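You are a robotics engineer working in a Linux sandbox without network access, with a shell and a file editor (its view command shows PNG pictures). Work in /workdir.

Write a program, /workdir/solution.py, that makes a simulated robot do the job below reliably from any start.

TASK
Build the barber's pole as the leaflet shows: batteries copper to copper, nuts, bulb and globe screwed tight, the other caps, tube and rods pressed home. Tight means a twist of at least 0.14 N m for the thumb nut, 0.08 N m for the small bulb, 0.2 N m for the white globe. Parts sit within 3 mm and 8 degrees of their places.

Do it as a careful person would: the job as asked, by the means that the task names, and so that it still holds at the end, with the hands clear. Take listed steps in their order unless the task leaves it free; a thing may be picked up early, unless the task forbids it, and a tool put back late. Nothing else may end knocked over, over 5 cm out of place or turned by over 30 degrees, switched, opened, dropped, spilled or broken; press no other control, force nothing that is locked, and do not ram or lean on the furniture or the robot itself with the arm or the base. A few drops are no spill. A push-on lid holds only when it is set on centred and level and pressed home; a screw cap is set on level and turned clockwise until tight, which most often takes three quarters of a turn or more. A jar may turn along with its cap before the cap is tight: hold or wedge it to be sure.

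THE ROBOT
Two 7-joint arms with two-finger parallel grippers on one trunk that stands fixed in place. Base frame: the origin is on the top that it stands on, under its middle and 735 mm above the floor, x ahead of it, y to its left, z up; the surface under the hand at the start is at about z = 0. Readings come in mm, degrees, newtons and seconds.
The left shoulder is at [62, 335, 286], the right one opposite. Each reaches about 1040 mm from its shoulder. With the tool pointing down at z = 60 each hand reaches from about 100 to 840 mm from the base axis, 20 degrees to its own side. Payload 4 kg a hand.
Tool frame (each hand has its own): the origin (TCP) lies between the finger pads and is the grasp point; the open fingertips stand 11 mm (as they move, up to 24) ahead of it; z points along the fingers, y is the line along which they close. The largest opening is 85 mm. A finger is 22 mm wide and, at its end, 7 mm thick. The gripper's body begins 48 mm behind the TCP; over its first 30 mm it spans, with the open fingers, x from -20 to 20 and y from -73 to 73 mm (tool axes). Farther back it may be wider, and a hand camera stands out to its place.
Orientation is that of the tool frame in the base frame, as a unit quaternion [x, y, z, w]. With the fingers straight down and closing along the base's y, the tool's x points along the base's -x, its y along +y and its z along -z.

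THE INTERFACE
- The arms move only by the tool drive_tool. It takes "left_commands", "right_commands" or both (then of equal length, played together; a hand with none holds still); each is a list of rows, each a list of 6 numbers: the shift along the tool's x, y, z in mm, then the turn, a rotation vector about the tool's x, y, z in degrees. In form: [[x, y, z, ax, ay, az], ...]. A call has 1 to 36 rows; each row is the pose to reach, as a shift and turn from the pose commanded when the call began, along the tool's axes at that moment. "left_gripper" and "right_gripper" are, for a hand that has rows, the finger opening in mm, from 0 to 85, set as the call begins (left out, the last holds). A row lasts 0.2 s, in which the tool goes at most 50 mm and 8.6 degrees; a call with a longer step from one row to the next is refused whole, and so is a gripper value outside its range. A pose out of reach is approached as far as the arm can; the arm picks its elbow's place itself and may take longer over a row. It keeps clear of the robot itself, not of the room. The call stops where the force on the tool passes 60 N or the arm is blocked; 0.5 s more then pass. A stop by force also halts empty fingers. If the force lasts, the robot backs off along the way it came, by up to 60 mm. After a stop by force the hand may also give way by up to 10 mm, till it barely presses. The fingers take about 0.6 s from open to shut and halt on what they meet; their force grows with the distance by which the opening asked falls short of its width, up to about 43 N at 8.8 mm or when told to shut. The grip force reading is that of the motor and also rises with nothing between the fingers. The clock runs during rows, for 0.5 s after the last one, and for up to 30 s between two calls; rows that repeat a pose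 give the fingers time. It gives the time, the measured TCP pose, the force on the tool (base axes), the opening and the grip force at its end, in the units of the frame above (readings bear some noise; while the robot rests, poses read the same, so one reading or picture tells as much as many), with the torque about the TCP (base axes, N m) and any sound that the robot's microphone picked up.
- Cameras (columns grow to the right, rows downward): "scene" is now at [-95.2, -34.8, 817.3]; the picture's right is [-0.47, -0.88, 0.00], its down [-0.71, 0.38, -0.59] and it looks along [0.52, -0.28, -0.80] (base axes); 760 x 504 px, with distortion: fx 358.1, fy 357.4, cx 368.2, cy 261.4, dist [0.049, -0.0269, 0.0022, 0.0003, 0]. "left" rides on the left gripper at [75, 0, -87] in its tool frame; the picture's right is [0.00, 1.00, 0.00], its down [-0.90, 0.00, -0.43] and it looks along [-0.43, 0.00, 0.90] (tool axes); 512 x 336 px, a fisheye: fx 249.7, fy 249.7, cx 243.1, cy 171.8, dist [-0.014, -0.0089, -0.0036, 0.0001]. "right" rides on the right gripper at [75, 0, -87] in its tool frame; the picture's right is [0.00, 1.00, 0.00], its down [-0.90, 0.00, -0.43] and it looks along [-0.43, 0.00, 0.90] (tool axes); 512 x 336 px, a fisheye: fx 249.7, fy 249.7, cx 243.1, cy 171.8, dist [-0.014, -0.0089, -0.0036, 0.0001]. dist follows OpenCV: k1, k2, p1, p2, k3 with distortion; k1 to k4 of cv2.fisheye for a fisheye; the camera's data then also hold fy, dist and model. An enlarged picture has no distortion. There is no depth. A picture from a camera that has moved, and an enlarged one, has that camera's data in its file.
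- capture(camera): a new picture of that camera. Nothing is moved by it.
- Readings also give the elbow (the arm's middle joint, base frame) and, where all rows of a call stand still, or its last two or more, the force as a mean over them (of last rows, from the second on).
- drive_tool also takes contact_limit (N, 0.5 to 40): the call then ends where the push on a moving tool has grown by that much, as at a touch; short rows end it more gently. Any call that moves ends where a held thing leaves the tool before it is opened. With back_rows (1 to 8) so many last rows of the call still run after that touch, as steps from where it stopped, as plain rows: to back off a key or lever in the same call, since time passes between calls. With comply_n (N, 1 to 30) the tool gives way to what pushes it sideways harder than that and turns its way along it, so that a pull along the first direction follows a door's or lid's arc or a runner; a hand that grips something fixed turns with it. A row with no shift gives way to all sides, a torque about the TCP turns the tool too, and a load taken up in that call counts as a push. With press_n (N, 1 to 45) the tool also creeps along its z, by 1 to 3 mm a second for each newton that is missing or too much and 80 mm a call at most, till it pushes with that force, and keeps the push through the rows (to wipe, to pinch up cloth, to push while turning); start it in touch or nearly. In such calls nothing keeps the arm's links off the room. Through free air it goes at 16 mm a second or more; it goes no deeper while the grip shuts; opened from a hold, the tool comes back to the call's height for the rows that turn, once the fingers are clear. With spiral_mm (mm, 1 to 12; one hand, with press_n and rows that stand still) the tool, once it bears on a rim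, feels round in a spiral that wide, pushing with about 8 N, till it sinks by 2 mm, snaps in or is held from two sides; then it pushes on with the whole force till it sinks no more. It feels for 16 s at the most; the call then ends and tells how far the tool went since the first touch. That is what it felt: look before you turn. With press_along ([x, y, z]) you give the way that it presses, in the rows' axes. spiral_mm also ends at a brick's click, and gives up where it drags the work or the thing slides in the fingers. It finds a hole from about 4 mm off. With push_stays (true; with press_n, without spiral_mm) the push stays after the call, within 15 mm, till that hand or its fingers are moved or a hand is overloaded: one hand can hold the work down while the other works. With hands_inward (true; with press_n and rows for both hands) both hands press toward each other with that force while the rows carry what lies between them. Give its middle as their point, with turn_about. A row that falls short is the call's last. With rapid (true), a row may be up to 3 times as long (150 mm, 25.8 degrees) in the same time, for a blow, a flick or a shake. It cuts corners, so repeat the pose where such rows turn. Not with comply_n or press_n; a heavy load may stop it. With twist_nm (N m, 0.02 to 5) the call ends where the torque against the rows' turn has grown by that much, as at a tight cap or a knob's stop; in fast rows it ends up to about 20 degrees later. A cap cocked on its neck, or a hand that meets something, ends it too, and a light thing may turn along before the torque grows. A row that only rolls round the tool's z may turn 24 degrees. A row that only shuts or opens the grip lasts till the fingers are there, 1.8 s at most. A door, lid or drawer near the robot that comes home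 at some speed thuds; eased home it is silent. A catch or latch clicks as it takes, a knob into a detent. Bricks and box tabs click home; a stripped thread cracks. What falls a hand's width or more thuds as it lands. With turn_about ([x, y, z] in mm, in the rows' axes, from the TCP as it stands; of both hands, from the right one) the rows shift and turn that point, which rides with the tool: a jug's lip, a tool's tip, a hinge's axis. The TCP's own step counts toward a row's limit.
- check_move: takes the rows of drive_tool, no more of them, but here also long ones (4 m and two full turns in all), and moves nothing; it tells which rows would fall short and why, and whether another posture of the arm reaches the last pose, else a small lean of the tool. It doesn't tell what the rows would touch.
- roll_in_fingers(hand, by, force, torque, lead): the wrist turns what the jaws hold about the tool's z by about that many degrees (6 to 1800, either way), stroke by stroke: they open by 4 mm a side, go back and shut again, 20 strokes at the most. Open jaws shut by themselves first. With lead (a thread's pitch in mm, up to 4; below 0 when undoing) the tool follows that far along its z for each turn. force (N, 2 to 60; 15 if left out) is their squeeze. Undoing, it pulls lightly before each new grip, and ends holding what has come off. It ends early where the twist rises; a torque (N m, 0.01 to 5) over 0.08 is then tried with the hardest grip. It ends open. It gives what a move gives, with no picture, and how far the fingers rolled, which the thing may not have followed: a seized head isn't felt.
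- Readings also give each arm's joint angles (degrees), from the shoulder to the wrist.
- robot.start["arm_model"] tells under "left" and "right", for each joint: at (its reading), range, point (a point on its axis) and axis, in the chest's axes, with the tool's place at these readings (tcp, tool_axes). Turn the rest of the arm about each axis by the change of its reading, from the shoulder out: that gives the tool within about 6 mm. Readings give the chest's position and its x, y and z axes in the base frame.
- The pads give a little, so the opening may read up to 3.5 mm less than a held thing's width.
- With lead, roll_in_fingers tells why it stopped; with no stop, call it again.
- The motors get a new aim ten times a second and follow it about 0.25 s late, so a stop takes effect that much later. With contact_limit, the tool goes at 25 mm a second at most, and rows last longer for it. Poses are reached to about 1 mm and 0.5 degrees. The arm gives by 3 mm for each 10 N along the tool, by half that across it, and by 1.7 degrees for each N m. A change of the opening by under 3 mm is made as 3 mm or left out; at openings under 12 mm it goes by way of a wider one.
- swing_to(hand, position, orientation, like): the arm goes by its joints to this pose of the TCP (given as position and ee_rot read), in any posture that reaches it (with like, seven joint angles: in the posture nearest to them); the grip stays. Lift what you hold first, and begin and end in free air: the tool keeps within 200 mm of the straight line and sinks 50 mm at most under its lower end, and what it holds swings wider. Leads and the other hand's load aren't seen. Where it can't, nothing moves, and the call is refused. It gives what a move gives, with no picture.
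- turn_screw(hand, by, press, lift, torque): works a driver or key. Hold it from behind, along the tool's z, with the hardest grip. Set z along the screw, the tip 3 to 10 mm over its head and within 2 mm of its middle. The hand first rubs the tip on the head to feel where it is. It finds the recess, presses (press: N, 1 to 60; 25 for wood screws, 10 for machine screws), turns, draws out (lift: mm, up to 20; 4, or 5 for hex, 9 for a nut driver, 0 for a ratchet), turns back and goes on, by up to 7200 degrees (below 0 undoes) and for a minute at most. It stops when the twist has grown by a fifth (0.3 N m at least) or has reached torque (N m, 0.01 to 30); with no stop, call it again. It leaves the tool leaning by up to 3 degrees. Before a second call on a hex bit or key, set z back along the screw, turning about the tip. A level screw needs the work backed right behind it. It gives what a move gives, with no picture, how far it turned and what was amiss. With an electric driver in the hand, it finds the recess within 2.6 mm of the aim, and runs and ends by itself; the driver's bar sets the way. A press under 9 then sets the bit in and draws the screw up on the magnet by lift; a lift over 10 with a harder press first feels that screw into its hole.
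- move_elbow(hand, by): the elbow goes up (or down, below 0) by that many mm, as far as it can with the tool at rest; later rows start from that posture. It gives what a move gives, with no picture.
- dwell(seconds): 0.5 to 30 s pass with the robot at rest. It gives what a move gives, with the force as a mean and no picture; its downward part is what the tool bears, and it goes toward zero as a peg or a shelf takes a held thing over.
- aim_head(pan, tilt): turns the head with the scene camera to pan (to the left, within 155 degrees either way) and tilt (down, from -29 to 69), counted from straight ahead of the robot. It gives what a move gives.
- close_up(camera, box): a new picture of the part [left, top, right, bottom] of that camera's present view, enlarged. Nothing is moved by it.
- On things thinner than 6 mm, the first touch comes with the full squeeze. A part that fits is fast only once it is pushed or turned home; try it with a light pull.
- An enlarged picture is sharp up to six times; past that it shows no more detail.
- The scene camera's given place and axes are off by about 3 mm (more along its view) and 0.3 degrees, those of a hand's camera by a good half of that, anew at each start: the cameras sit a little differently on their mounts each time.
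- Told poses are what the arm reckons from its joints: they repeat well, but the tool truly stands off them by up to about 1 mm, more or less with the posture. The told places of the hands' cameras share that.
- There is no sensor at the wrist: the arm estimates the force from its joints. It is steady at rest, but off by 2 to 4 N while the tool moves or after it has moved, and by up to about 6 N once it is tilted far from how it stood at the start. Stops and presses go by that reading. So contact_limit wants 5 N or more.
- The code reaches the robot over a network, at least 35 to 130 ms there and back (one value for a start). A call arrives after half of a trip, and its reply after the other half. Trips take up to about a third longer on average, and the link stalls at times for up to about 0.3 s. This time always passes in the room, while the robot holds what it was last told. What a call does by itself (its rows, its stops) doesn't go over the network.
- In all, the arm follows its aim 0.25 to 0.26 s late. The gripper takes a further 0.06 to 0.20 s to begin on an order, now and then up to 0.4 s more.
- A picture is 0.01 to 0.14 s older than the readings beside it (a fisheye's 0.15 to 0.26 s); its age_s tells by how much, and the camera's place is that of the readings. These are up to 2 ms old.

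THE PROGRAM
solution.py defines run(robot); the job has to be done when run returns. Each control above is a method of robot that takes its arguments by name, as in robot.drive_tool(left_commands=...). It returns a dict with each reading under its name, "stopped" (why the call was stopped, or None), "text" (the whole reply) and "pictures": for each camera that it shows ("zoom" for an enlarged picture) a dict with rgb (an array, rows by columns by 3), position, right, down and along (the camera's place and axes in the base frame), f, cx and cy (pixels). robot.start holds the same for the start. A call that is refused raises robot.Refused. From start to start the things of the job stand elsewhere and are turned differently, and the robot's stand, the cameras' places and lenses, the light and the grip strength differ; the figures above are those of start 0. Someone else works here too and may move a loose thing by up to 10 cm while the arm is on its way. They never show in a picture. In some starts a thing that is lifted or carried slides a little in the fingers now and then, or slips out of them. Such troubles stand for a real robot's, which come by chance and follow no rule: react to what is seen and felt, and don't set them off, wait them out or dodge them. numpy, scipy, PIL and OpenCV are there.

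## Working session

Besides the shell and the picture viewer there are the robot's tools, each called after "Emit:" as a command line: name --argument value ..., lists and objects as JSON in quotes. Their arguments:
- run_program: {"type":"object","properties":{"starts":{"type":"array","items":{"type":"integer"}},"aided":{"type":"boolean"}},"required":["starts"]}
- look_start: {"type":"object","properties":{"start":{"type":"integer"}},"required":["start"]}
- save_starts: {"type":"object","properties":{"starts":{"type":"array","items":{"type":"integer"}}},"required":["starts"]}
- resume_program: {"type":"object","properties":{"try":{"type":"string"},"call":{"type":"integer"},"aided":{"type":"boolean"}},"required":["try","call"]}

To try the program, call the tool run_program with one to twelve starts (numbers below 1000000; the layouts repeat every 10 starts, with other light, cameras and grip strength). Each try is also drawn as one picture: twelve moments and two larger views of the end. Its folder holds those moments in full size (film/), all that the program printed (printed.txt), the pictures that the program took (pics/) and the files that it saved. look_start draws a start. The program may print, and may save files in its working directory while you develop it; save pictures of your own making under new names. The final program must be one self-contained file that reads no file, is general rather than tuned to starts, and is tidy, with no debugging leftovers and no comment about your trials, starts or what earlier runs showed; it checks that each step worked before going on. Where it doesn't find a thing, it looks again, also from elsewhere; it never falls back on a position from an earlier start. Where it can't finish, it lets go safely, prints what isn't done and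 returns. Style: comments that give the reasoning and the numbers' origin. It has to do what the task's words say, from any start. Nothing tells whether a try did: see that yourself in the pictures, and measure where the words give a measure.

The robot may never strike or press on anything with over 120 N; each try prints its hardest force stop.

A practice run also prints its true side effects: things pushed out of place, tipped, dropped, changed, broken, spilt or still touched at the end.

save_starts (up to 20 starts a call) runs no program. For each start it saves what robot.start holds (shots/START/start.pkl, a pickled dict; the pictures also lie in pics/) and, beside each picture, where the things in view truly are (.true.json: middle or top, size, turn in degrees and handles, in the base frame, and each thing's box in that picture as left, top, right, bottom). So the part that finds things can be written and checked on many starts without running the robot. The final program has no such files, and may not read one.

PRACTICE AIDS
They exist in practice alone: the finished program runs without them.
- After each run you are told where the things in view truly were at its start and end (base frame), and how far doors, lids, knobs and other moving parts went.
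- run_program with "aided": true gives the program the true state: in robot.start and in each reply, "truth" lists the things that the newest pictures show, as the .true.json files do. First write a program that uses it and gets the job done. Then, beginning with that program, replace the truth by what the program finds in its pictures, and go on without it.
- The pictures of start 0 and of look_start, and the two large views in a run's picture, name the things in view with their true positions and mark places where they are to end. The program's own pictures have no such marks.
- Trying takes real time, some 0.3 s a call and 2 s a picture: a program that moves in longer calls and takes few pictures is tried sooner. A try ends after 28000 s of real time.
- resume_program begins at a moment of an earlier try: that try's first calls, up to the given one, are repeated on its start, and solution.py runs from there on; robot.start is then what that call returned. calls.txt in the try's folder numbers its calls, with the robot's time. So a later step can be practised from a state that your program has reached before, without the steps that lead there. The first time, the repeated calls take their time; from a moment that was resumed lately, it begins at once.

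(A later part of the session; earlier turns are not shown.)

```bash
cd /workdir; cat src/j_build.py | tail -n +201; cat src/z_run.py; cat x/full.py; cat dev/xlib.py
```

```text
        def room(side, skew):       # to the elbow's full bend, and from the wrist to the robot's column
            wrists = [(station[1], carry(left.pose_at(station), [0, 0, -WRIST_BACK])) for station in stations(side, skew)]
            return min(min(reach - 235, 420 - reach, wrist[0] - 40, 40) for reach, wrist in wrists) - abs(skew) / 2

        pinch, ready = stations(*max(itertools.product(range(0, 360, 90), range(-24, 25, 3)), key=lambda way: room(*way)))
        beside = ready + (12, 0, 0, 27)
        log(' steady', pinch.round(), ready.round())
        try:
            if left.go(beside, left_gripper=26) or left.go(ready, step=20, contact_limit=10) or left.go(pinch, step=5, contact_limit=8):
                raise Trouble("the left hand was stopped on its way to the plate")
            lt(self.arm, 'at pinch', left.pose_at(pinch))
            if not 2 < left.fingers(0) < 9:
                raise Trouble("the left hand did not get hold of the plate")
            lt(self.arm, 'pinched', left.pose_at(pinch))
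            yield
        finally:
            lt(self.arm, 'held', left.pose_at(pinch))
            left.fingers(26)
            lt(self.arm, 'opened', left.pose_at(pinch))
            for station, step in ((ready, 10), (beside, 30), (left.PARKED, 40)):
                left.go(station, step)

    def run_down(self, thing, seat, squeeze):
        """Runs a thing on the pole's top down its thread with a light grip, to just short of the end:
        in a long stroke the tool wanders by a millimetre, which a firm grip would pass on to the rods."""
        arm, width = self.arm, HOLDS[thing.part].width
        pitch, turns, _ = seat.thread
        self.around(thing, seat.rests)
        quick = turns * 360 - 18
        strokes = math.ceil(quick / 250)
        for _ in range(strokes):
            arm.roll(wrist_roll(arm.pose) - quick / strokes / 2, grip=width + 9)
            self.centre(thing)
            arm.roll(quick / strokes, grip=width - squeeze, pitch=pitch)
            top(arm, 'stroke')
        arm.fingers(width + 9)

    def tighten_bulb(self, bulb, seat, afresh):
        """The lamp holder turns along at 0.05 N m.  Pressed onto the plate with 25 N it holds 0.15 N m,
        and so limits the twist to about twice what is asked.  The same turn with open fingers
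        shows what the reading is off by."""
        arm, width, felt = self.arm, HOLDS[BULB].width, []
        if afresh:
            self.run_down(bulb, seat, 2.8)
        for force in (25, 25, 25, 28, 28, 28, 31, 31):
            self.around(bulb, 2.5)      # under the push, the fingers slide down the glass by as much
            arm.roll(wrist_roll(arm.pose) - 36)
            idle = arm.drag()
            arm.roll(-72)
            self.centre(bulb)
            arm.fingers(width - 10)
            self.press(force, rows=3)
            felt.append(arm.drag(**arm.pushing(force)) - idle)
            top(arm, 'idle %.2f felt %.2f' % (idle, felt[-1]))
            self.ease()
            arm.fingers(width + 9)
            if len(felt) > 1 and np.mean(felt[-2:]) >= seat.thread[2]:
                return
        raise Trouble(f"{bulb} does not come tight")

    def tighten_globe(self, globe, seat, afresh):
        """The globe's twist rises gently over the last 20 degrees of its thread.  From there on it
        rises by 0.07 N m a degree, and at 0.8 N m the rods spring out.  Four strokes of 6 degrees against
        the twist take it to the end and stay well under that; a weak grip needs 8 degrees."""
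        arm, held = self.arm, []
        if afresh:
            self.run_down(globe, seat, 4.5)
        self.around(globe, 0)
        arm.roll(wrist_roll(arm.pose) - 90)
        while wrist_roll(arm.pose) > -120:
            self.centre(globe)
            held.append(arm.wind(6 if len(held) < 8 else 8, HOLDS[GLOBE].width))
            if sum(twist >= seat.thread[2] for twist in held) == 4:
                return
        raise Trouble(f"{globe} does not come tight")

    def inspect(self, thing):
        """Draws back, and looks whether the thing sits at its goal."""
        arm, part, goal = self.arm, thing.part, thing.pose
        self.move(backed(arm.aim, goal[2, 3] + part.height + 45), settle=True)
        view = self.eyes.picture(carry(goal, [0, 0, max(part.height - 20, part.height / 2)]), part.radius + 20)
        pose, score = fit(view, part.bodies, goal, frame=level(arm.pose), screens=self.screens(goal, thing), y=2, z=9)
        log(' inspect %.2f' % score, (pose - goal)[:3, 3].round(1), tru(arm, rep.name, goal), self.loose())
        if score < 0.3 or pose[2, 3] > goal[2, 3] + 3.5:
            thing.seated = False
            raise Trouble(f"{thing} does not sit in its place")

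    def fetch(self, thing, seat):
        """Measures the seat and brings the thing over it.  Returns its goal."""
        if self.carried:
            yaw = yaw_of(thing.pose)
            goal = self.sight(seat, tilt_and_yaw(self.arm.aim)[1])
            goal = nearest(goal, thing.part, yaw) if thing.part.period else upright(*goal[:3, 3], yaw)
        else:
            goal = self.built(seat.support)[0].pose @ seat.place
            if thing.astray:
                self.set_up(thing, goal)
            goal = nearest(goal, thing.part, yaw_of(thing.pose))
            grasp, put = self.planned(thing, goal)
            goal = nearest(self.sight(seat, tilt_and_yaw(put)[1]), thing.part, yaw_of(goal))
            self.locate(thing, tilt_and_yaw(grasp)[1])
            goal = self.take(thing, goal)
        thing.homes[1:] = [shift(z=seat.rests) @ goal]
        self.travel(shift(z=seat.clear + thing.part.room) @ goal @ inv(thing.held))
        return goal

    def mount(self, thing, seat):
        afresh = not thing.seated
        goal = self.fetch(thing, seat) if afresh else thing.pose
        with self.steadied() if seat.on_top else contextlib.nullcontext():
            if afresh:
                snaps = self.arm.snaps
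                goal = self.set_on(thing, seat, goal)
                if thing.kind in PUSH_FITS:
                    self.push_home(thing, snaps)
                self.let_go(thing)
                thing.pose, thing.seated = goal, True
            if seat.thread:
                {NUT: self.tighten_nut, BULB: self.tighten_bulb, GLOBE: self.tighten_globe}[thing.kind](thing, seat, afresh)
        self.inspect(thing)
        thing.built = True
        if self.built(PLATE):
            self.mend()

    def regroup(self, thing, seat, trouble):
        """Gets the hand clear after a trouble.  A part that has fallen and then does not fit is
        taken to be upside down; any other may have shifted in the fingers, and the second time is taken anew."""
        misfit = isinstance(trouble, Misfit)
        thing.misfits += misfit
        flip = misfit and thing.fallen and thing.kind in UPSIDE_DOWN
        self.ease()
        if not self.carried:
            self.arm.fingers(max(thing.hold.open + 6, self.arm.opening))
            thing.seated = thing.seated and not flip
            thing.astray = not thing.seated
        self.after(self.arm.go(shift(z=seat.rim + 8 if self.carried else 40) @ self.arm.aim, step=20))
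        thing.flipped = thing.flipped or flip
        if self.carried and (thing.flipped or thing.astray or misfit and thing.misfits == 2 and thing.kind is not ROD):
            self.set_aside(thing)

    def step(self, seat):
        """One step of the leaflet.  A slip is no fault of the way it was tried, and counts for less."""
        thing = min((thing for thing in self.things if thing.kind is seat.part and not thing.built),
                    key=lambda thing: apart(thing.pose, self.built(FOOT)[0].pose))
        rep.name = NAMES[thing.kind]
        patience, last = 10, None
        while patience > 0 and not thing.built:
            log('==', SEATS.index(seat), thing, '#%d t%.0f' % (self.arm.robot.n, self.arm.now['clock']))
            try:
                if last:
                    self.regroup(thing, seat, last)
                self.mount(thing, seat)
            except Trouble as trouble:
                log('TROUBLE', trouble, thing.pose[:3, 3].round(), tru(self.arm, rep.name, thing.pose))
                print(f"{trouble}.")
                patience, last = patience - (1 if isinstance(trouble, Lost) else 3), trouble
        if not thing.built:
            raise Trouble(f"{thing} could not be put in its place")

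    def get_ready(self):
        arm = self.arm
        self.left.set_out()
        arm.go(backed(arm.aim, 400))
        arm.swing(self.survey_pose(*self.SURVEY[0]))
        self.take_stock()
        foot, cover = (next(thing for thing in self.things if thing.part is part) for part in (FOOT, COVER))
        foot.pose, foot.built = nearest(foot.pose, FOOT, yaw_of(cover.pose)), True      # the foot is the same both ways round
        self.map_table(foot)
        self.calibrate(foot)

    def withdraw(self):
        """Sets down what the hand still holds, and takes the hand away."""
        with contextlib.suppress(Trouble):
            self.ease()
            if self.carried:
                self.set_aside(self.carried)
        with contextlib.suppress(Trouble):
            self.arm.fingers(max(self.arm.opening, 40))
            self.travel(self.survey_pose(*self.SURVEY[1]))


def run(robot):
    builder, todo = Builder(robot), list(SEATS)
    try:
        builder.get_ready()
        while todo:
            builder.step(todo[0])
            todo.pop(0)
    except Trouble as trouble:
        print(f"Given up: {trouble}.  Not in place: {', '.join(seat.part.name for seat in todo)}.")
    else:
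        print("A part has popped, and may not be pressed home." if builder.loose() > 0 else "The pole is built.")
    builder.withdraw()
def run(robot):
    b=Builder(Counted(robot))
    b.get_ready()
    finish(b,0)


import pickle, json, time
class Counted:
    def __init__(s, robot):
        s._r=robot; s.n=0; s.start=robot.start; s.Refused=robot.Refused
        if 'right' not in s.start.get('pictures',{}):
            s.start=dict(s.start); s.start['pictures']=s.capture(camera='right')['pictures']
    def __getattr__(s, k):
        f=getattr(s._r,k)
        def g(**kw):
            r=f(**kw); s.n+=1; return r
        return g
def keep(v,name):
    pickle.dump(dict(position=v.told[:3,3], right=v.told[:3,0], down=v.told[:3,1], along=v.told[:3,2], f=v.focal, cx=v.centre[0], cy=v.centre[1], rgb=v.rgb),open(name+'.pkl','wb'))
LOG=open('log.txt','w')
def log(*a): print(*a,file=LOG,flush=True)
def tru(a,name,near=None):
    ts=[t for t in a.now.get('truth',[]) if name in t['name']]
    if near is not None: ts=sorted(ts,key=lambda t:np.hypot(t['centre'][0]-near[0,3],t['centre'][1]-near[1,3]))[:1]
    return ' '.join('T(%d %d z%d y%d t%d)'%(*t['centre'][:2],t['foot_top_z'][0],t['yaw'],t['tilt']) for t in ts)
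def snd(a): return [l for l in a.now['text'].split('\n') if not l.startswith(('left_','right_','chest','head','clock','right joints','left joints'))]
NAMES={KNOB:'switch cap',DISC:'disc',DRUM:'drum',TUBE:'tube',ROD:'rod',PLATE:'crown',HOLDER:'holder',BULB:'bulb',GLOBE:'globe',FINIAL:'finial',SIGN:'sign',NUT:'nut',COVER:'cover',MOTOR:'motor',BATTERY:'battery'}
def rep(a,held,goal,label):
    n=a.now; s=' | '.join(s.replace('the right tool went since the first touch','went').replace('(right hand)','')[:64] for s in snd(a) if 'changed by as much' not in s)
    log(' ',label,'#%d'%a.robot.n,(a.pose@held-goal)[:3,3].round(1),'F%.0f'%n['right_contact_force'][2],tru(a,rep.name,goal),s)
rep.name='zz'

def zoomtruth(b,thing):
    if thing.part is NUT: return
    r=b.arm.robot.close_up(camera='right',box=[215,150,275,215])
    log('    Z',' '.join('%s(%d %d z%d y%d t%d)'%(t['name'].split()[-1],*t['centre'][:2],t['foot_top_z'][0],t['yaw'],t['tilt']) for t in r.get('truth',[])), '|', ' '.join('%s(y%d t%d)'%(t['name'].split()[-1],t['yaw'],t['tilt']) for t in b.arm.now.get('truth',[]) if 'rod' in t['name'] or 'tube' in t['name']))

class Top:
    """experiment helpers for the top of the pole"""
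    def __init__(s,robot):
        s.b=Builder(Counted(robot)); s.arm=s.b.arm; s.place=s.arm.pose[:3,3].copy()
    def T(s,name):
        return next((t for t in s.arm.now.get('truth',[]) if name in t['name']),None)
    def st(s,tag):
        arm=s.arm; n=arm.now; ts=n.get('truth',[])
        log(tag,'#%d'%arm.robot.n,'Tz %.2f'%n['right_ft_torque'][2],'F %.0f %.0f %.0f'%tuple(arm.force),'p %.1f %.1f %.1f'%tuple(arm.pose[:3,3]-s.place),'w',arm.opening,'g',n['right_gripper_force'],
            'rods',*['%d'%t['tilt'] for t in ts if 'rod' in t['name']],
            ' '.join('%s(y%d t%d z%d)'%(t['name'].split()[-1][:2],t['yaw'],t['tilt'],t['foot_top_z'][0]) for t in ts if any(k in t['name'] for k in ('tube','crown','holder','bulb','globe')) and t['centre'][2]>100),n.get('heard',''),n['stopped'] or '',n.get('fingers rolled',''))
    def turnby(s,a,grip=None,dz=0,per=12,**kw):
        arm=s.arm; x,y,z=carry(inv(arm.aim),s.place+[0,0,dz]); k=math.ceil(abs(a)/per)
        rows=[[x,y,z,0,0,0]]*(2 if grip is not None else 0)+[[x,y,z,0,0,a*min(i+1,k)/k] for i in range(k+1)]
        arm.call('drive_tool',right_commands=rows,**({'right_gripper':grip} if grip is not None else {}),**kw)
    def repress(s,top,opening,forces=(12,18,25,32)):
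        """top: z of the spot"""
        arm=s.arm; arm.fingers(opening); back=arm.aim
        tool=upright(*s.place[:2],top,tilt_and_yaw(arm.aim)[1])@DOWN@shift(0,0,-tip_reach(0))
        arm.go(shift(z=20)@tool); arm.fingers(0); arm.go(shift(z=-4)@tool,step=3,contact_limit=6); s.st('  touch')
        for f in forces:
            s.b.press(f,rows=5); s.st('  press%d'%f)
        arm.go(shift(z=20)@tool,step=10); arm.fingers(opening); arm.go(back); arm.heard=''
def pure(s,a,grip=None,per=23.5,still=1,**kw):
    k=math.ceil(abs(a)/per)
    rows=[[0,0,0,0,0,0]]*(3 if grip is not None else 0)+[[0,0,0,0,0,a*min(i+1,k)/k] for i in range(k+still)]
    s.arm.call('drive_tool',right_commands=rows,**({'right_gripper':grip} if grip is not None else {}),**kw)
def side(s,P,bodies,h,half,screens=()):
    arm=s.arm; v=s.b.eyes.picture(carry(P,[0,0,h]),half); tool=arm.pose
    p,sc=fit(v,bodies,P,frame=level(tool),y=2.5,z=2,x=1.5,screens=screens)
    return carry(inv(tool),carry(p,[0,0,h])),sc,tool
def swing_of(arm):
    w=carry(arm.pose,[0,0,-WRIST_BACK])-SHOULDER; e=np.array(arm.now['right_elbow'])-SHOULDER
    w/=np.linalg.norm(w); up=np.array([0,0,1.])-w[2]*w; up/=np.linalg.norm(up)
    return math.degrees(math.atan2(e@np.cross(up,w),e@up))
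def jl(arm,tag=''):
    log(' J',tag,'#%d'%arm.robot.n,*np.int32(arm.pose[:3,3]),'roll %.0f'%wrist_roll(arm.pose),'swing %.0f'%swing_of(arm),'j',*np.int32(arm.now['right_joint angles']),'e',*np.int32(arm.now['right_elbow']),arm.now['stopped'] or '')
def top(arm,tag):
    n=arm.now; ts=n.get('truth',[])
    log(' ',tag,'#%d'%arm.robot.n,'Tz %.2f'%n['right_ft_torque'][2],'F %.0f %.0f %.0f'%tuple(arm.force),'p %.1f %.1f %.1f'%tuple(arm.pose[:3,3]),'w',arm.opening,'g',n['right_gripper_force'],'L %.0f %.0f %.0f T%.2f'%(*n['left_contact_force'],n['left_ft_torque'][2]),
        ' '.join('%s(y%d t%d z%d)'%(t['name'].split()[-1][:2],t['yaw'],t['tilt'],t['foot_top_z'][0]) for t in ts if any(k in t['name'] for k in ('tube','crown','holder','bulb','globe','finial')) and t['centre'][2]>100),n.get('heard',''),n['stopped'] or '')
def restore(robot,upto,foot=(435.6,-247.9,140.4),loose={GLOBE:(255,4,0),FINIAL:(338,58,0),SIGN:(215,138,126)},mount=(1.74,0.1,1.41,0.06,0.06,0.09)):
    b=Builder(Counted(robot)); b.eyes.mount=CAMERA@moving(*mount)
    f=Thing(FOOT,upright(*foot[:2],0,foot[2])); f.built=True; b.things=[f]
    for seat in SEATS[:upto]:
        t=Thing(seat.part,b.built(seat.support)[0].pose@seat.place); t.built=t.seated=True; b.things.append(t)
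    for p,(x,y,w) in loose.items():
        if not b.built(p): b.things.append(Thing(p,upright(x,y,p.rest,w)))
    return b
def lt(arm,tag,goal):
    n=arm.now; d=inv(goal)@arm.pose_of('left')
    log('  L',tag,'#%d'%arm.robot.n,'off',d[:3,3].round(1),rotvec(d).round(1),'F %.0f %.0f %.0f'%tuple(n['left_contact_force']),'T %.2f %.2f %.2f'%tuple(n['left_ft_torque']),'w',n['left_grip_width'],'j',*np.int32(n['left_joint angles']),n.get('heard',''),n['stopped'] or '')
PARTLIST=list(KIT)+TOPPLED
def dump_state(b,k):
    r=lambda T: None if T is None else np.round(T,5).tolist()
    d=dict(step=k,call=b.arm.robot.n,mount=r(b.eyes.mount),off=np.mean(b.eyes.offsets,axis=0).tolist(),snaps=b.arm.snaps,pops=b.arm.pops,aim=r(b.arm.aim),
           things=[dict(kind=PARTLIST.index(t.kind),part=PARTLIST.index(t.part),pose=r(t.pose),homes=[r(h) for h in t.homes],f=[t.seated,t.built,t.astray,t.fallen,t.flipped]) for t in b.things])
    open('state.txt','a').write(json.dumps(d)+'\n')
def load_state(robot,text):
    d=json.loads(text); b=Builder(Counted(robot)); b.arm.robot.n=d['call']; b.eyes.mount=np.array(d['mount']); b.eyes.offsets=[np.array(d['off'])]*50; b.arm.snaps=d['snaps']; b.arm.pops=d['pops']
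    def ortho(T):
        T=np.array(T); T[:3,:3]=Rotation.from_matrix(T[:3,:3]).as_matrix(); return T
    b.eyes.mount=ortho(b.eyes.mount)
    for e in d['things']: b.things.append(Thing(PARTLIST[e['kind']],ortho(e['homes'][0])))
    b.map_table(next(t for t in b.things if t.kind is FOOT))
    for t,e in zip(b.things,d['things']):
        t.part=PARTLIST[e['part']]; t.pose=ortho(e['pose']); t.homes=[ortho(h) for h in e['homes']]; t.seated,t.built,t.astray,t.fallen,t.flipped=e['f']
    return b,d['step']
def finish(b,k,last=20):
    try:
        for k in range(k,last):
            dump_state(b,k); b.step(SEATS[k])
        dump_state(b,last); log('DONE',b.arm.now['clock'],'loose',b.loose())
    except Trouble as x:
        print('GAVE UP',x); log('GAVE UP',x)
    b.withdraw()
```

```bash
cd /workdir; ls runs | tail -5; ls runs/056*; cat x/d2.py; cat dev/S.py | head -80
```

```text
055_start74
055_start75
056_start71
056_start73
056_start75
runs/056_start71:
calls.txt
film
film.png
log.txt
pics
printed.txt
solution.py

runs/056_start73:
calls.txt
film
film.png
log.txt
pics
printed.txt
solution.py

runs/056_start75:
calls.txt
film
film.png
log.txt
pics
printed.txt
solution.py
def the(b,kind):
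    return min((t for t in b.things if t.kind is kind and not t.built and not t.astray),key=lambda t:apart(t.pose,b.built(FOOT)[0].pose))
def lift(b,t):
    b.locate(t,tilt_and_yaw(b.planned(t,t.pose)[0])[1]); b.take(t,t.pose)
def dropped(b,t):
    t.pose=b.arm.pose@t.held; t.held=None; t.astray=t.fallen=True
    b.arm.fingers(HOLDS[t.part].width+30); log('DROPPED',t,'#%d'%b.arm.robot.n,t.pose[:3,3].round(),b.arm.now.get('heard'))
    b.arm.go(shift(z=50)@b.arm.aim,step=20)
def topple(b,kind,lean,skip=0):
    t=the(b,kind); rep.name=NAMES[kind]; log('== topple',t,'t%.0f'%b.arm.now['clock'])
    lying=next(p for p in TOPPLED if p.kind is kind)
    corners=np.array([c for box in hand_boxes(HOLDS[kind].open) for c in itertools.product(*zip(*box))])
    def at(l,held):
        T=pose@shift(x=0.25*kind.height)@turn(y=l)@DOWN
        return shift(z=5-carry(T,np.vstack([corners,carry(held,kind.cloud)]))[:,2].min())@T
    h=inv(shift(z=HOLDS[kind].tips)@DOWN@shift(z=-tip_reach(HOLDS[kind].width))); t.part=lying; P=b.obstacles(t)
    for pose in itertools.islice(b.clearings(t),skip,None):
        way=[at(l,h) for l in np.linspace(0,lean,8)]
        if all(limber(T,0) for T in way) and clearance(way,hand_boxes(HOLDS[kind].open),P)>8: break
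    else: t.part=kind; raise Trouble('no place to topple')
    t.part=kind; lift(b,t); t.held=t.held@turn(z=-yaw_of(DOWN@t.held))
    b.travel(shift(z=15)@at(0,t.held)); b.arm.play([at(l,t.held) for l in np.linspace(0,lean,14)]+[at(lean,t.held)]); jl(b.arm,'leant')
    dropped(b,t)
    b.arm.go(level(shift(z=100)@b.arm.aim))
    return t
_lg=Handler.let_go
def let_go(self,thing):
    _lg(self,thing); log('   LET GO',tru(self.arm,rep.name,thing.pose))
Handler.let_go=let_go
_to=Handler.turn_over
def turn_over(self,thing,*a):
    log(' TURN OVER',tru(self.arm,rep.name,thing.pose),thing.pose[:3,3].round(1),round(yaw_of(thing.pose))); _to(self,thing,*a); log(' TURNED',tru(self.arm,rep.name,thing.pose),thing.pose[:3,3].round(1))
Handler.turn_over=turn_over
def only(b,t,seat):
    others=[o for o in b.things if o.kind is t.kind and o is not t and not o.built]
    for o in others: o.kind=None
    try: b.step(seat)
    finally:
        for o in others: o.kind=t.kind
def run(robot):
    b=Builder(Counted(robot)); b.get_ready(); b.step(SEATS[3])
    v=int(b.built(FOOT)[0].pose[0,3])
    def guard(f):
        try: f()
        except Trouble as x:
            log('FAILED',x)
            if b.carried: dropped(b,b.carried)
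    guard(lambda: only(b,topple(b,ROD,15),SEATS[10]))
    guard(lambda: only(b,topple(b,ROD,15,60),SEATS[11]))
    def drum():
        t=topple(b,DRUM,30); b.set_up(t,b.built(FOOT)[0].pose@shift(z=55)); log('RECOVERED',t,'t%.0f'%b.arm.now['clock'],tru(b.arm,rep.name,t.pose))
    guard(drum if v<430 else lambda: only(b,topple(b,TUBE,35),SEATS[9]))
    log('DONE',b.arm.now['clock'])
import glob,sys,pickle,json,time,os
sys.path.insert(0,'/workdir/dev')
for _f in sorted(glob.glob('/workdir/src/[a-y]_*.py')): exec(compile(open(_f).read(),_f,'exec'))
from PIL import Image
from meas import tile
TN={'iron pole foot':FOOT,'gear motor':MOTOR,'round battery':BATTERY,'red pole cover':COVER,'striped drum':DRUM,'open sign':SIGN,'thumb nut':NUT,'ribbed switch cap':KNOB,'drive disc':DISC,'clear tube':TUBE,'guard rod':ROD}
def truth(s):
    return [(TN[t['name']],np.array(t['centre']),t['yaw']) for t in json.load(open(f'/workdir/shots/{s%10}/pics/000_scene.true.json'))['things']]
def zl(f,mount=np.eye(4)):
    return View(pickle.load(open(f,'rb'))['pictures']['zoom'],mount)
def draw(view,bodies,pose,im=None,S=1,screens=()):
    if im is None: im=cv2.resize(view.rgb,None,fx=S,fy=S,interpolation=cv2.INTER_CUBIC)
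    P,D=seen_edges(bodies,carry(inv(pose),view.eye),max(3*view.pixel(pose[:3,3]),.8),list(screens)+view.fingers(pose))
    for u in view.project(carry(pose,P)): cv2.circle(im,(int(((u[0]+.5)*S-.5)*16),int(((u[1]+.5)*S-.5)*16)),10,(0,255,0),-1,cv2.LINE_AA,4)
    return im
def pv(f,mount=np.eye(4),opening=85):
    f=f[:-4] if f.endswith('.png') else f
    j=json.load(open(f+'.json')); j['rgb']=np.array(Image.open(f+'.png').convert('RGB'))
    C=shift(*j['position']); C[:3,:3]=Rotation.from_matrix(np.c_[j['right'],j['down'],j['along']]).as_matrix()
    return View(j,C@inv(CAMERA),CAMERA@mount,opening)
def bycall(run,n):
    d=f'/workdir/runs/{run}'; ks=[int(l.split()[0]) for l in open(d+'/calls.txt') if l.split()[-1:]==['close_up'] or ' close_up' in l]
    fs=sorted(glob.glob(d+'/pics/*_zoom.png'),key=lambda f:int(os.path.basename(f).split('_')[0])); k=min(range(len(ks)),key=lambda i:(ks[i]<n,abs(ks[i]-n)))
    return fs[k]
def mount_of(run):
    import re
    l=[l for l in open(glob.glob(f'/workdir/runs/{run}/**/log.txt',recursive=True)[0]) if l.startswith('mount')][0]
    v=[float(x) for x in re.findall(r'-?\d+\.?\d*',l)]; return moving(*v[:6])
def V(run,n,opening=50): return pv(bycall(run,n),mount_of(run),opening)
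def sheet(items,cols,out,w=400):
    ims=[]
    for it in items:
        im,lab=(np.array(Image.open(bycall(*it)).convert('RGB')),'%s #%d'%it) if isinstance(it[0],str) else it
        im=cv2.resize(im,(w,int(w*im.shape[0]/im.shape[1])),interpolation=cv2.INTER_AREA); cv2.putText(im,lab,(4,14),0,.45,(255,255,0),1); ims.append(im)
    tile(ims,cols,out)
def log(*a): print(*a)
```

```bash
cd /workdir; grep -v "^ J\|travel" runs/056_start73/log.txt | cut -c1-260 | sed -n 20,200p
```

```text
stock 0.73 battery [ 720. -503.] 153
stock 0.46 guard rod [ 68. 116.] 0
 close look iron foot [(0.51, [405.8, -201.8], 133.6)]
 mount fit 10 rms 0.45
 mount fit 10 rms 0.45
mount [-0.21  0.23 -2.31] [ 0.02 -0.08  0.06] [ 406.13 -203.03] 133.47
== 3 the red cover #48 t122
 plan 13 along 0.0 w 52 lean 0 rolls -29 -58
 sight 0.77 [0.1 0. ] -0.0
 marks 0.84 [-0. -0.] 0.0
 close look red cover [(0.62, [535.9, -370.0], 136.3)]
 plan 8 along 0.0 w 52 lean 0 rolls -29 -57
 still there 0.64 [-0.1 -0.1 -0.9]
 in hand #58 [(0.61, [-0.0, -0.1, 0.7]), (0.61, [-0.0, -0.1, 0.7])] w 52.0
 in hand #61 [(0.66, [-0.0, -0.1, 0.7]), (0.66, [-0.0, -0.1, 0.7])] w 52.0
  touch #63 [ 0.4 -0.5  0.2] F-0 T(407 -204 z13 y134 t0) 
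  eased #63 [0. 0. 0.] F-0 T(407 -204 z13 y134 t0) 
   LET GO T(407 -204 z14 y134 t0)
 inspect 0.60 [ 0.1  0.1 -1.5] T(407 -204 z14 y134 t0) 0
== topple the guard rod t158
 plan 15 along 0.0 w 10 lean 0 rolls -96 -96
 close look guard rod [(0.86, [147.6, 25.0], 0.0)]
 plan 14 along 0.0 w 10 lean 0 rolls -106 -106
 still there 0.77 [-0.1 -0.1 -0.8]
 in hand #73 [(0.72, [-0.0, -0.0, 0.3]), (0.72, [-0.0, -0.0, 0.3])] w 9.9
DROPPED the guard rod #78 [196. -85.   6.] None
== 10 the guard rod #80 t191
 above #82 [(0.3, 90, 227, -79, 0, 166), (0.25, 90, 216, -76, 0, -13)]
 aside [(np.float64(0.26), 90, 227.8, -79.4, 0.0, 0), (np.float64(0.21), 90, 216.5, -76.6, 0.0, 0)] T(283 -90 z-2 y76 t90)
 ends [0.051, 0.051]
 seen [(0.6, 90, 280, -92, 0), (0.57, 90, 276, -92, 12), (0.35, 90, 328, -104, 12), (0.32, 90, 328, -104, 0), (0.31, 90, 219, -78, 12)]
 above #89 [(0.51, 90, 282, -92, 0, 166), (0.44, 90, 278, -91, 0, -13)]
 aside [(np.float64(0.43), 90, 282.4, -92.3, 0.0, 0), (np.float64(0.41), 90, 278.3, -91.6, 0.0, 0)] T(283 -90 z-2 y76 t90)
 ends [0.115, 0.38]
 plan 19 along -30.799999999999997 w 10 lean 0 rolls -57 -57
 plan 20 along -30.799999999999997 w 10 lean 0 rolls -57 83
 plan 20 along -30.799999999999997 w 10 lean 0 rolls -57 83
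 still there 0.55 [ 0.1  0.6 -2.9]
 in hand #96 [(0.39, [-0.0, 1.4, 1.2]), (0.39, [-0.0, 1.4, 1.2])] w 9.9
 aside to [ 542. -367.] 66
  eased #100 [0. 0. 0.] F1 T(543 -364 z-2 y156 t90) 
   LET GO T(542 -363 z-2 y156 t90)
 above #105 [(0.56, 90, 545, -365, 0, -114), (0.56, 90, 544, -368, 0, 66)]
 aside [(np.float64(0.56), 90, 545.3, -365.5, 0.0, 0), (np.float64(0.52), 90, 544.1, -368.5, 0.0, 0)] T(544 -364 z-1 y156 t90)
 ends [0.086, 0.213]
 TURN OVER T(544 -364 z-1 y156 t90) [ 543.7 -369.2    0. ] 66
  eased #113 [0. 0. 0.] F-0 T(547 -362 z1 y-136 t1) 
   LET GO T(549 -365 z0 y-135 t2)
 TURNED T(547 -362 z0 y-135 t0) [ 546.6 -361.7    0. ]
 above #119 [(0.85, 0.0, 547, -362, 0, 0)]
 aside [(np.float64(0.78), 0.0, 547.7, -362.4, 0.0, 0)] T(547 -362 z0 y-135 t0)
 plan 10 along 0.0 w 10 lean 0 rolls -106 -110
 plan 10 along 0.0 w 10 lean 0 rolls -106 -110
 sight 0.69 [ 0.9 -0.6] -0.0
 close look guard rod [(0.76, [547.5, -362.4], 0.0)]
 plan 10 along 0.0 w 10 lean 0 rolls -106 -110
 still there 0.80 [ 0.  -0.  -0.7]
 in hand #131 [(0.72, [0.0, 0.1, 0.5]), (0.72, [0.0, 0.1, 0.5])] w 9.5
 work 0.67 [ 0.2 -0. ]
 in hand #136 [(0.65, [-0.0, 0.0, 0.6]), (0.65, [-0.0, 0.0, 0.6])] w 9.5
 steer 0.79 0.92 [-0.4 -0.2] [-0.3  0.1]
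  touch #139 [0.5 0.  0.8] F6 T(362 -203 z47 y-112 t0) 
  press16 #140 [ 1.   1.2 -1.5] F16 T(362 -202 z46 y-112 t0) heard: snap
  eased #141 [-0.9 -0.4 -0.1] F3 T(361 -203 z46 y-112 t0) 
   LET GO T(361 -203 z46 y-112 t0)
 inspect 0.81 [ 0.1 -0.  -0.5] T(361 -203 z46 y-112 t0) 0
== topple the guard rod t321
 plan 14 along 0.0 w 10 lean 0 rolls -111 -111
 close look guard rod [(0.82, [120.6, 54.7], 0.0)]
 plan 15 along 0.0 w 10 lean 0 rolls -111 -111
 still there 0.79 [-0.1 -0.1 -0.9]
 in hand #153 [(0.75, [-0.0, 0.0, 0.7]), (0.75, [-0.0, 0.0, 0.7])] w 9.9
DROPPED the guard rod #158 [ 546. -363.    5.] None
== 11 the guard rod #160 t364
 above #162 [(0.32, 0.0, 556, -355, 0, 0)]
 aside [(np.float64(0.3), 0.0, 556.3, -355.7, 0.0, 0)] T(623 -300 z-1 y-51 t90)
 seen [(0.46, 90, 392, -415, 0), (0.42, 90, 479, -510, 0), (0.4, 90, 435, -462, 0), (0.37, 90, 520, -555, 0), (0.34, 90, 623, -304, 0)]
 above #168 [(0.53, 90, 622, -303, 0, 40), (0.47, 90, 621, -303, 0, -141)]
 aside [(np.float64(0.51), 90, 622.1, -303.6, 0.0, 0), (np.float64(0.51), 90, 621.7, -303.7, 0.0, 0)] T(623 -300 z-1 y-51 t90)
 ends [0.19, 0.146]
 plan 20 along 0.0 w 10 lean 0 rolls 46 46
 plan 19 along 0.0 w 10 lean 0 rolls 46 -66
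 plan 19 along 0.0 w 10 lean 0 rolls 46 -66
 still there 0.66 [-1.3  1.6 -1.8]
 in hand #175 [(0.68, [0.0, 0.0, 1.4]), (0.68, [0.0, 0.0, 1.4])] w 9.5
 aside to [ 606. -385.] 99
  eased #179 [0. 0. 0.] F2 T(608 -389 z-1 y-170 t90) 
   LET GO T(608 -389 z-1 y-170 t90)
 above #184 [(0.4, 90, 604, -388, 0, -81), (0.36, 90, 604, -392, 0, 98)]
 aside [(np.float64(0.35), 90, 604.2, -388.4, 0.0, 0), (np.float64(0.32), 90, 604.9, -392.4, 0.0, 0)] T(608 -389 z-1 y-170 t90)
 ends [0.282, 0.05]
 seen [(0.58, 90, 539, -569, 0), (0.54, 90, 487, -512, 0), (0.52, 90, 440, -461, 0), (0.52, 90, 605, -392, 0), (0.47, 90, 395, -413, 0), (0.46, 90, 433, -612, 0)]
 above #190 [(0.43, 90, 394, -416, 0, 132), (0.41, 90, 392, -415, 0, -48), (0.24, 0.0, 398, -421, 0, 0)]
 aside [(np.float64(0.42), 90, 394.2, -416.8, 0.0, 0), (np.float64(0.41), 90, 392.6, -415.1, 0.0, 0), (np.float64(0.19), 0.0, 398.5, -421.7, 0.0, 0)] T(608 -389 z-1 y-170 t90)
 ends [0.041, 0.112]
TROUBLE the hand cannot get at the guard rod [ 392. -414.    0.] T(361 -203 z46 y-112 t0)
== 11 the guard rod #192 t427
 above #196 [(0.4, 90, 392, -415, 0, 133), (0.33, 90, 390, -416, 0, -47)]
 aside [(np.float64(0.42), 90, 393.0, -415.3, 0.0, 0), (np.float64(0.24), 90, 390.1, -416.6, 0.0, 0)] T(361 -203 z46 y-112 t0)
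 ends [0.046, 0.183]
TROUBLE the hand cannot get at the guard rod [ 390. -412.    0.] T(361 -203 z46 y-112 t0)
== 11 the guard rod #198 t438
 above #202 [(0.42, 90, 394, -416, 0, 132), (0.32, 90, 389, -416, 0, -47)]
 aside [(np.float64(0.42), 90, 394.2, -417.0, 0.0, 0), (np.float64(0.23), 90, 389.8, -416.7, 0.0, 0)] T(361 -203 z46 y-112 t0)
 ends [0.04, 0.12]
TROUBLE the hand cannot get at the guard rod [ 391. -414.    0.] T(361 -203 z46 y-112 t0)
== 11 the guard rod #204 t448
 above #208 [(0.32, 90, 390, -417, 0, 133), (0.3, 90, 389, -416, 0, -47)]
 aside [(np.float64(0.23), 90, 390.9, -417.9, 0.0, 0), (np.float64(0.23), 90, 389.8, -416.7, 0.0, 0)] T(361 -203 z46 y-112 t0)
 ends [0.03, 0.444]
 seen [(0.54, 90, 339, -580, 0), (0.52, 90, 262, -387, 0), (0.46, 90, 393, -415, 0), (0.39, 90, 414, -662, 0), (0.37, 90, 437, -463, 0), (0.37, 90, 217, -406, 0)]
 above #214 [(0.42, 90, 275, -413, 0, 43), (0.4, 90, 276, -413, 0, -137)]
 aside [(np.float64(0.28), 90, 275.8, -413.9, 0.0, 0), (np.float64(0.28), 90, 276.3, -413.5, 0.0, 0)] T(361 -203 z46 y-112 t0)
 ends [0.359, 0.782]
 above #218 [(0.36, 90, 407, -439, 0, 133), (0.36, 90, 448, -484, 0, -47), (0.34, 90, 409, -441, 0, -47), (0.32, 90, 452, -488, 0, 133)]
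 aside [(np.float64(0.24), 90, 407.3, -439.9, 0.0, 0), (np.float64(0.39), 90, 448.6, -484.2, 0.0, 0), (np.float64(0.23), 90, 409.2, -442.0, 0.0, 0), (np.float64(0.2), 90, 452.2, -488.0, 0.0, 0)] T(608 -389 z-1 y-170 t90)
 ends [0.069, 0.332]
 above #223 []
 above #225 [(0.34, 90, 359, -586, 0, -47), (0.34, 90, 360, -587, 0, 133), (0.24, 90, 311, -552, 0, -47), (0.21, 90, 316, -558, 0, 133)]
SHORT [ 0.8 -2.3  5.3] []
 aside [(np.float64(0.25), 90, 359.3, -586.3, 0.0, 0), (np.float64(0.28), 90, 360.3, -587.4, 0.0, 0), (np.float64(0.18), 90, 311.5, -552.3, 0.0, 0), (np.float64(0.19), 90, 321.0, -562.9, 29.7, -4)] T(608 -389 z-1 y-170 t90)
 ends [0.073, 0.091]
TROUBLE the arm was stopped: stopped in row 3 (right hand): the held thing left the tool; the commanded pose is now the measured one [ 391. -414.    0.] T(361 -203 z46 y-112 t0)
FAILED the guard rod could not be put in its place
== topple the striped drum t505
 plan 8 along 0.0 w 42 lean 0 rolls -69 -69
 close look striped drum [(0.97, [287.1, -299.7], 0.0)]
 plan 9 along 0.0 w 42 lean 0 rolls -69 -69
 still there 0.71 [ 0.3  0.1 -0.9]
 in hand #241 [(0.58, [-0.0, 0.1, 1.0]), (0.58, [-0.0, 0.1, 1.0])] w 42.5
DROPPED the striped drum #246 [ 475. -346.   15.] None
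 above #250 [(0.25, 90, 495, -334, 0, 31)]
 aside [(np.float64(0.29), 90, 495.2, -334.7, 0.0, 0)] T(537 -309 z-9 y122 t90)
 seen [(0.77, 90, 537, -308, 0), (0.69, 90, 536, -308, 11), (0.47, 90, 537, -308, 46), (0.37, 90, 503, -329, 0), (0.36, 90, 506, -327, 11)]
 above #256 [(0.6, 90, 536, -309, 0, 32)]
 aside [(np.float64(0.62), 90, 536.7, -309.2, 0.0, 0)] T(537 -309 z-9 y122 t90)
 plan 17 along 0.0 w 42 lean 0 rolls 38 38
 plan 16 along 0.0 w 42 lean 0 rolls 38 85
 plan 16 along 0.0 w 42 lean 0 rolls 38 85
 still there 0.36 [-0.2  0.4 -1.5]
 in hand #263 [(0.55, [-0.0, 0.0, 1.6]), (0.55, [-0.0, 0.0, 1.6])] w 42.5
 aside to [ 542. -367.] 72
  eased #267 [0. 0. 0.] F3 T(542 -367 z-9 y161 t90) 
   LET GO T(542 -367 z-9 y161 t90)
 above #271 [(0.44, 90, 539, -372, 0, 71)]
 aside [(np.float64(0.43), 90, 539.6, -372.8, 0.0, 0)] T(542 -367 z-9 y161 t90)
 TURN OVER T(542 -367 z-9 y161 t90) [ 539.6 -372.8    0. ] 71
  eased #279 [0. 0. 0.] F-0 T(555 -330 z4 y125 t0) 
   LET GO T(554 -330 z0 y125 t0)
 TURNED T(554 -330 z0 y125 t0) [ 554.5 -330.4    0. ]
 above #284 [(0.98, 0.0, 554, -329, 0, 0)]
 aside [(np.float64(0.91), 0.0, 554.3, -329.9, 0.0, 0)] T(554 -330 z0 y125 t0)
 plan 12 along 0.0 w 42 lean 0 rolls -21 -17
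RECOVERED the striped drum t621 T(554 -330 z0 y125 t0)
DONE 620.7
```

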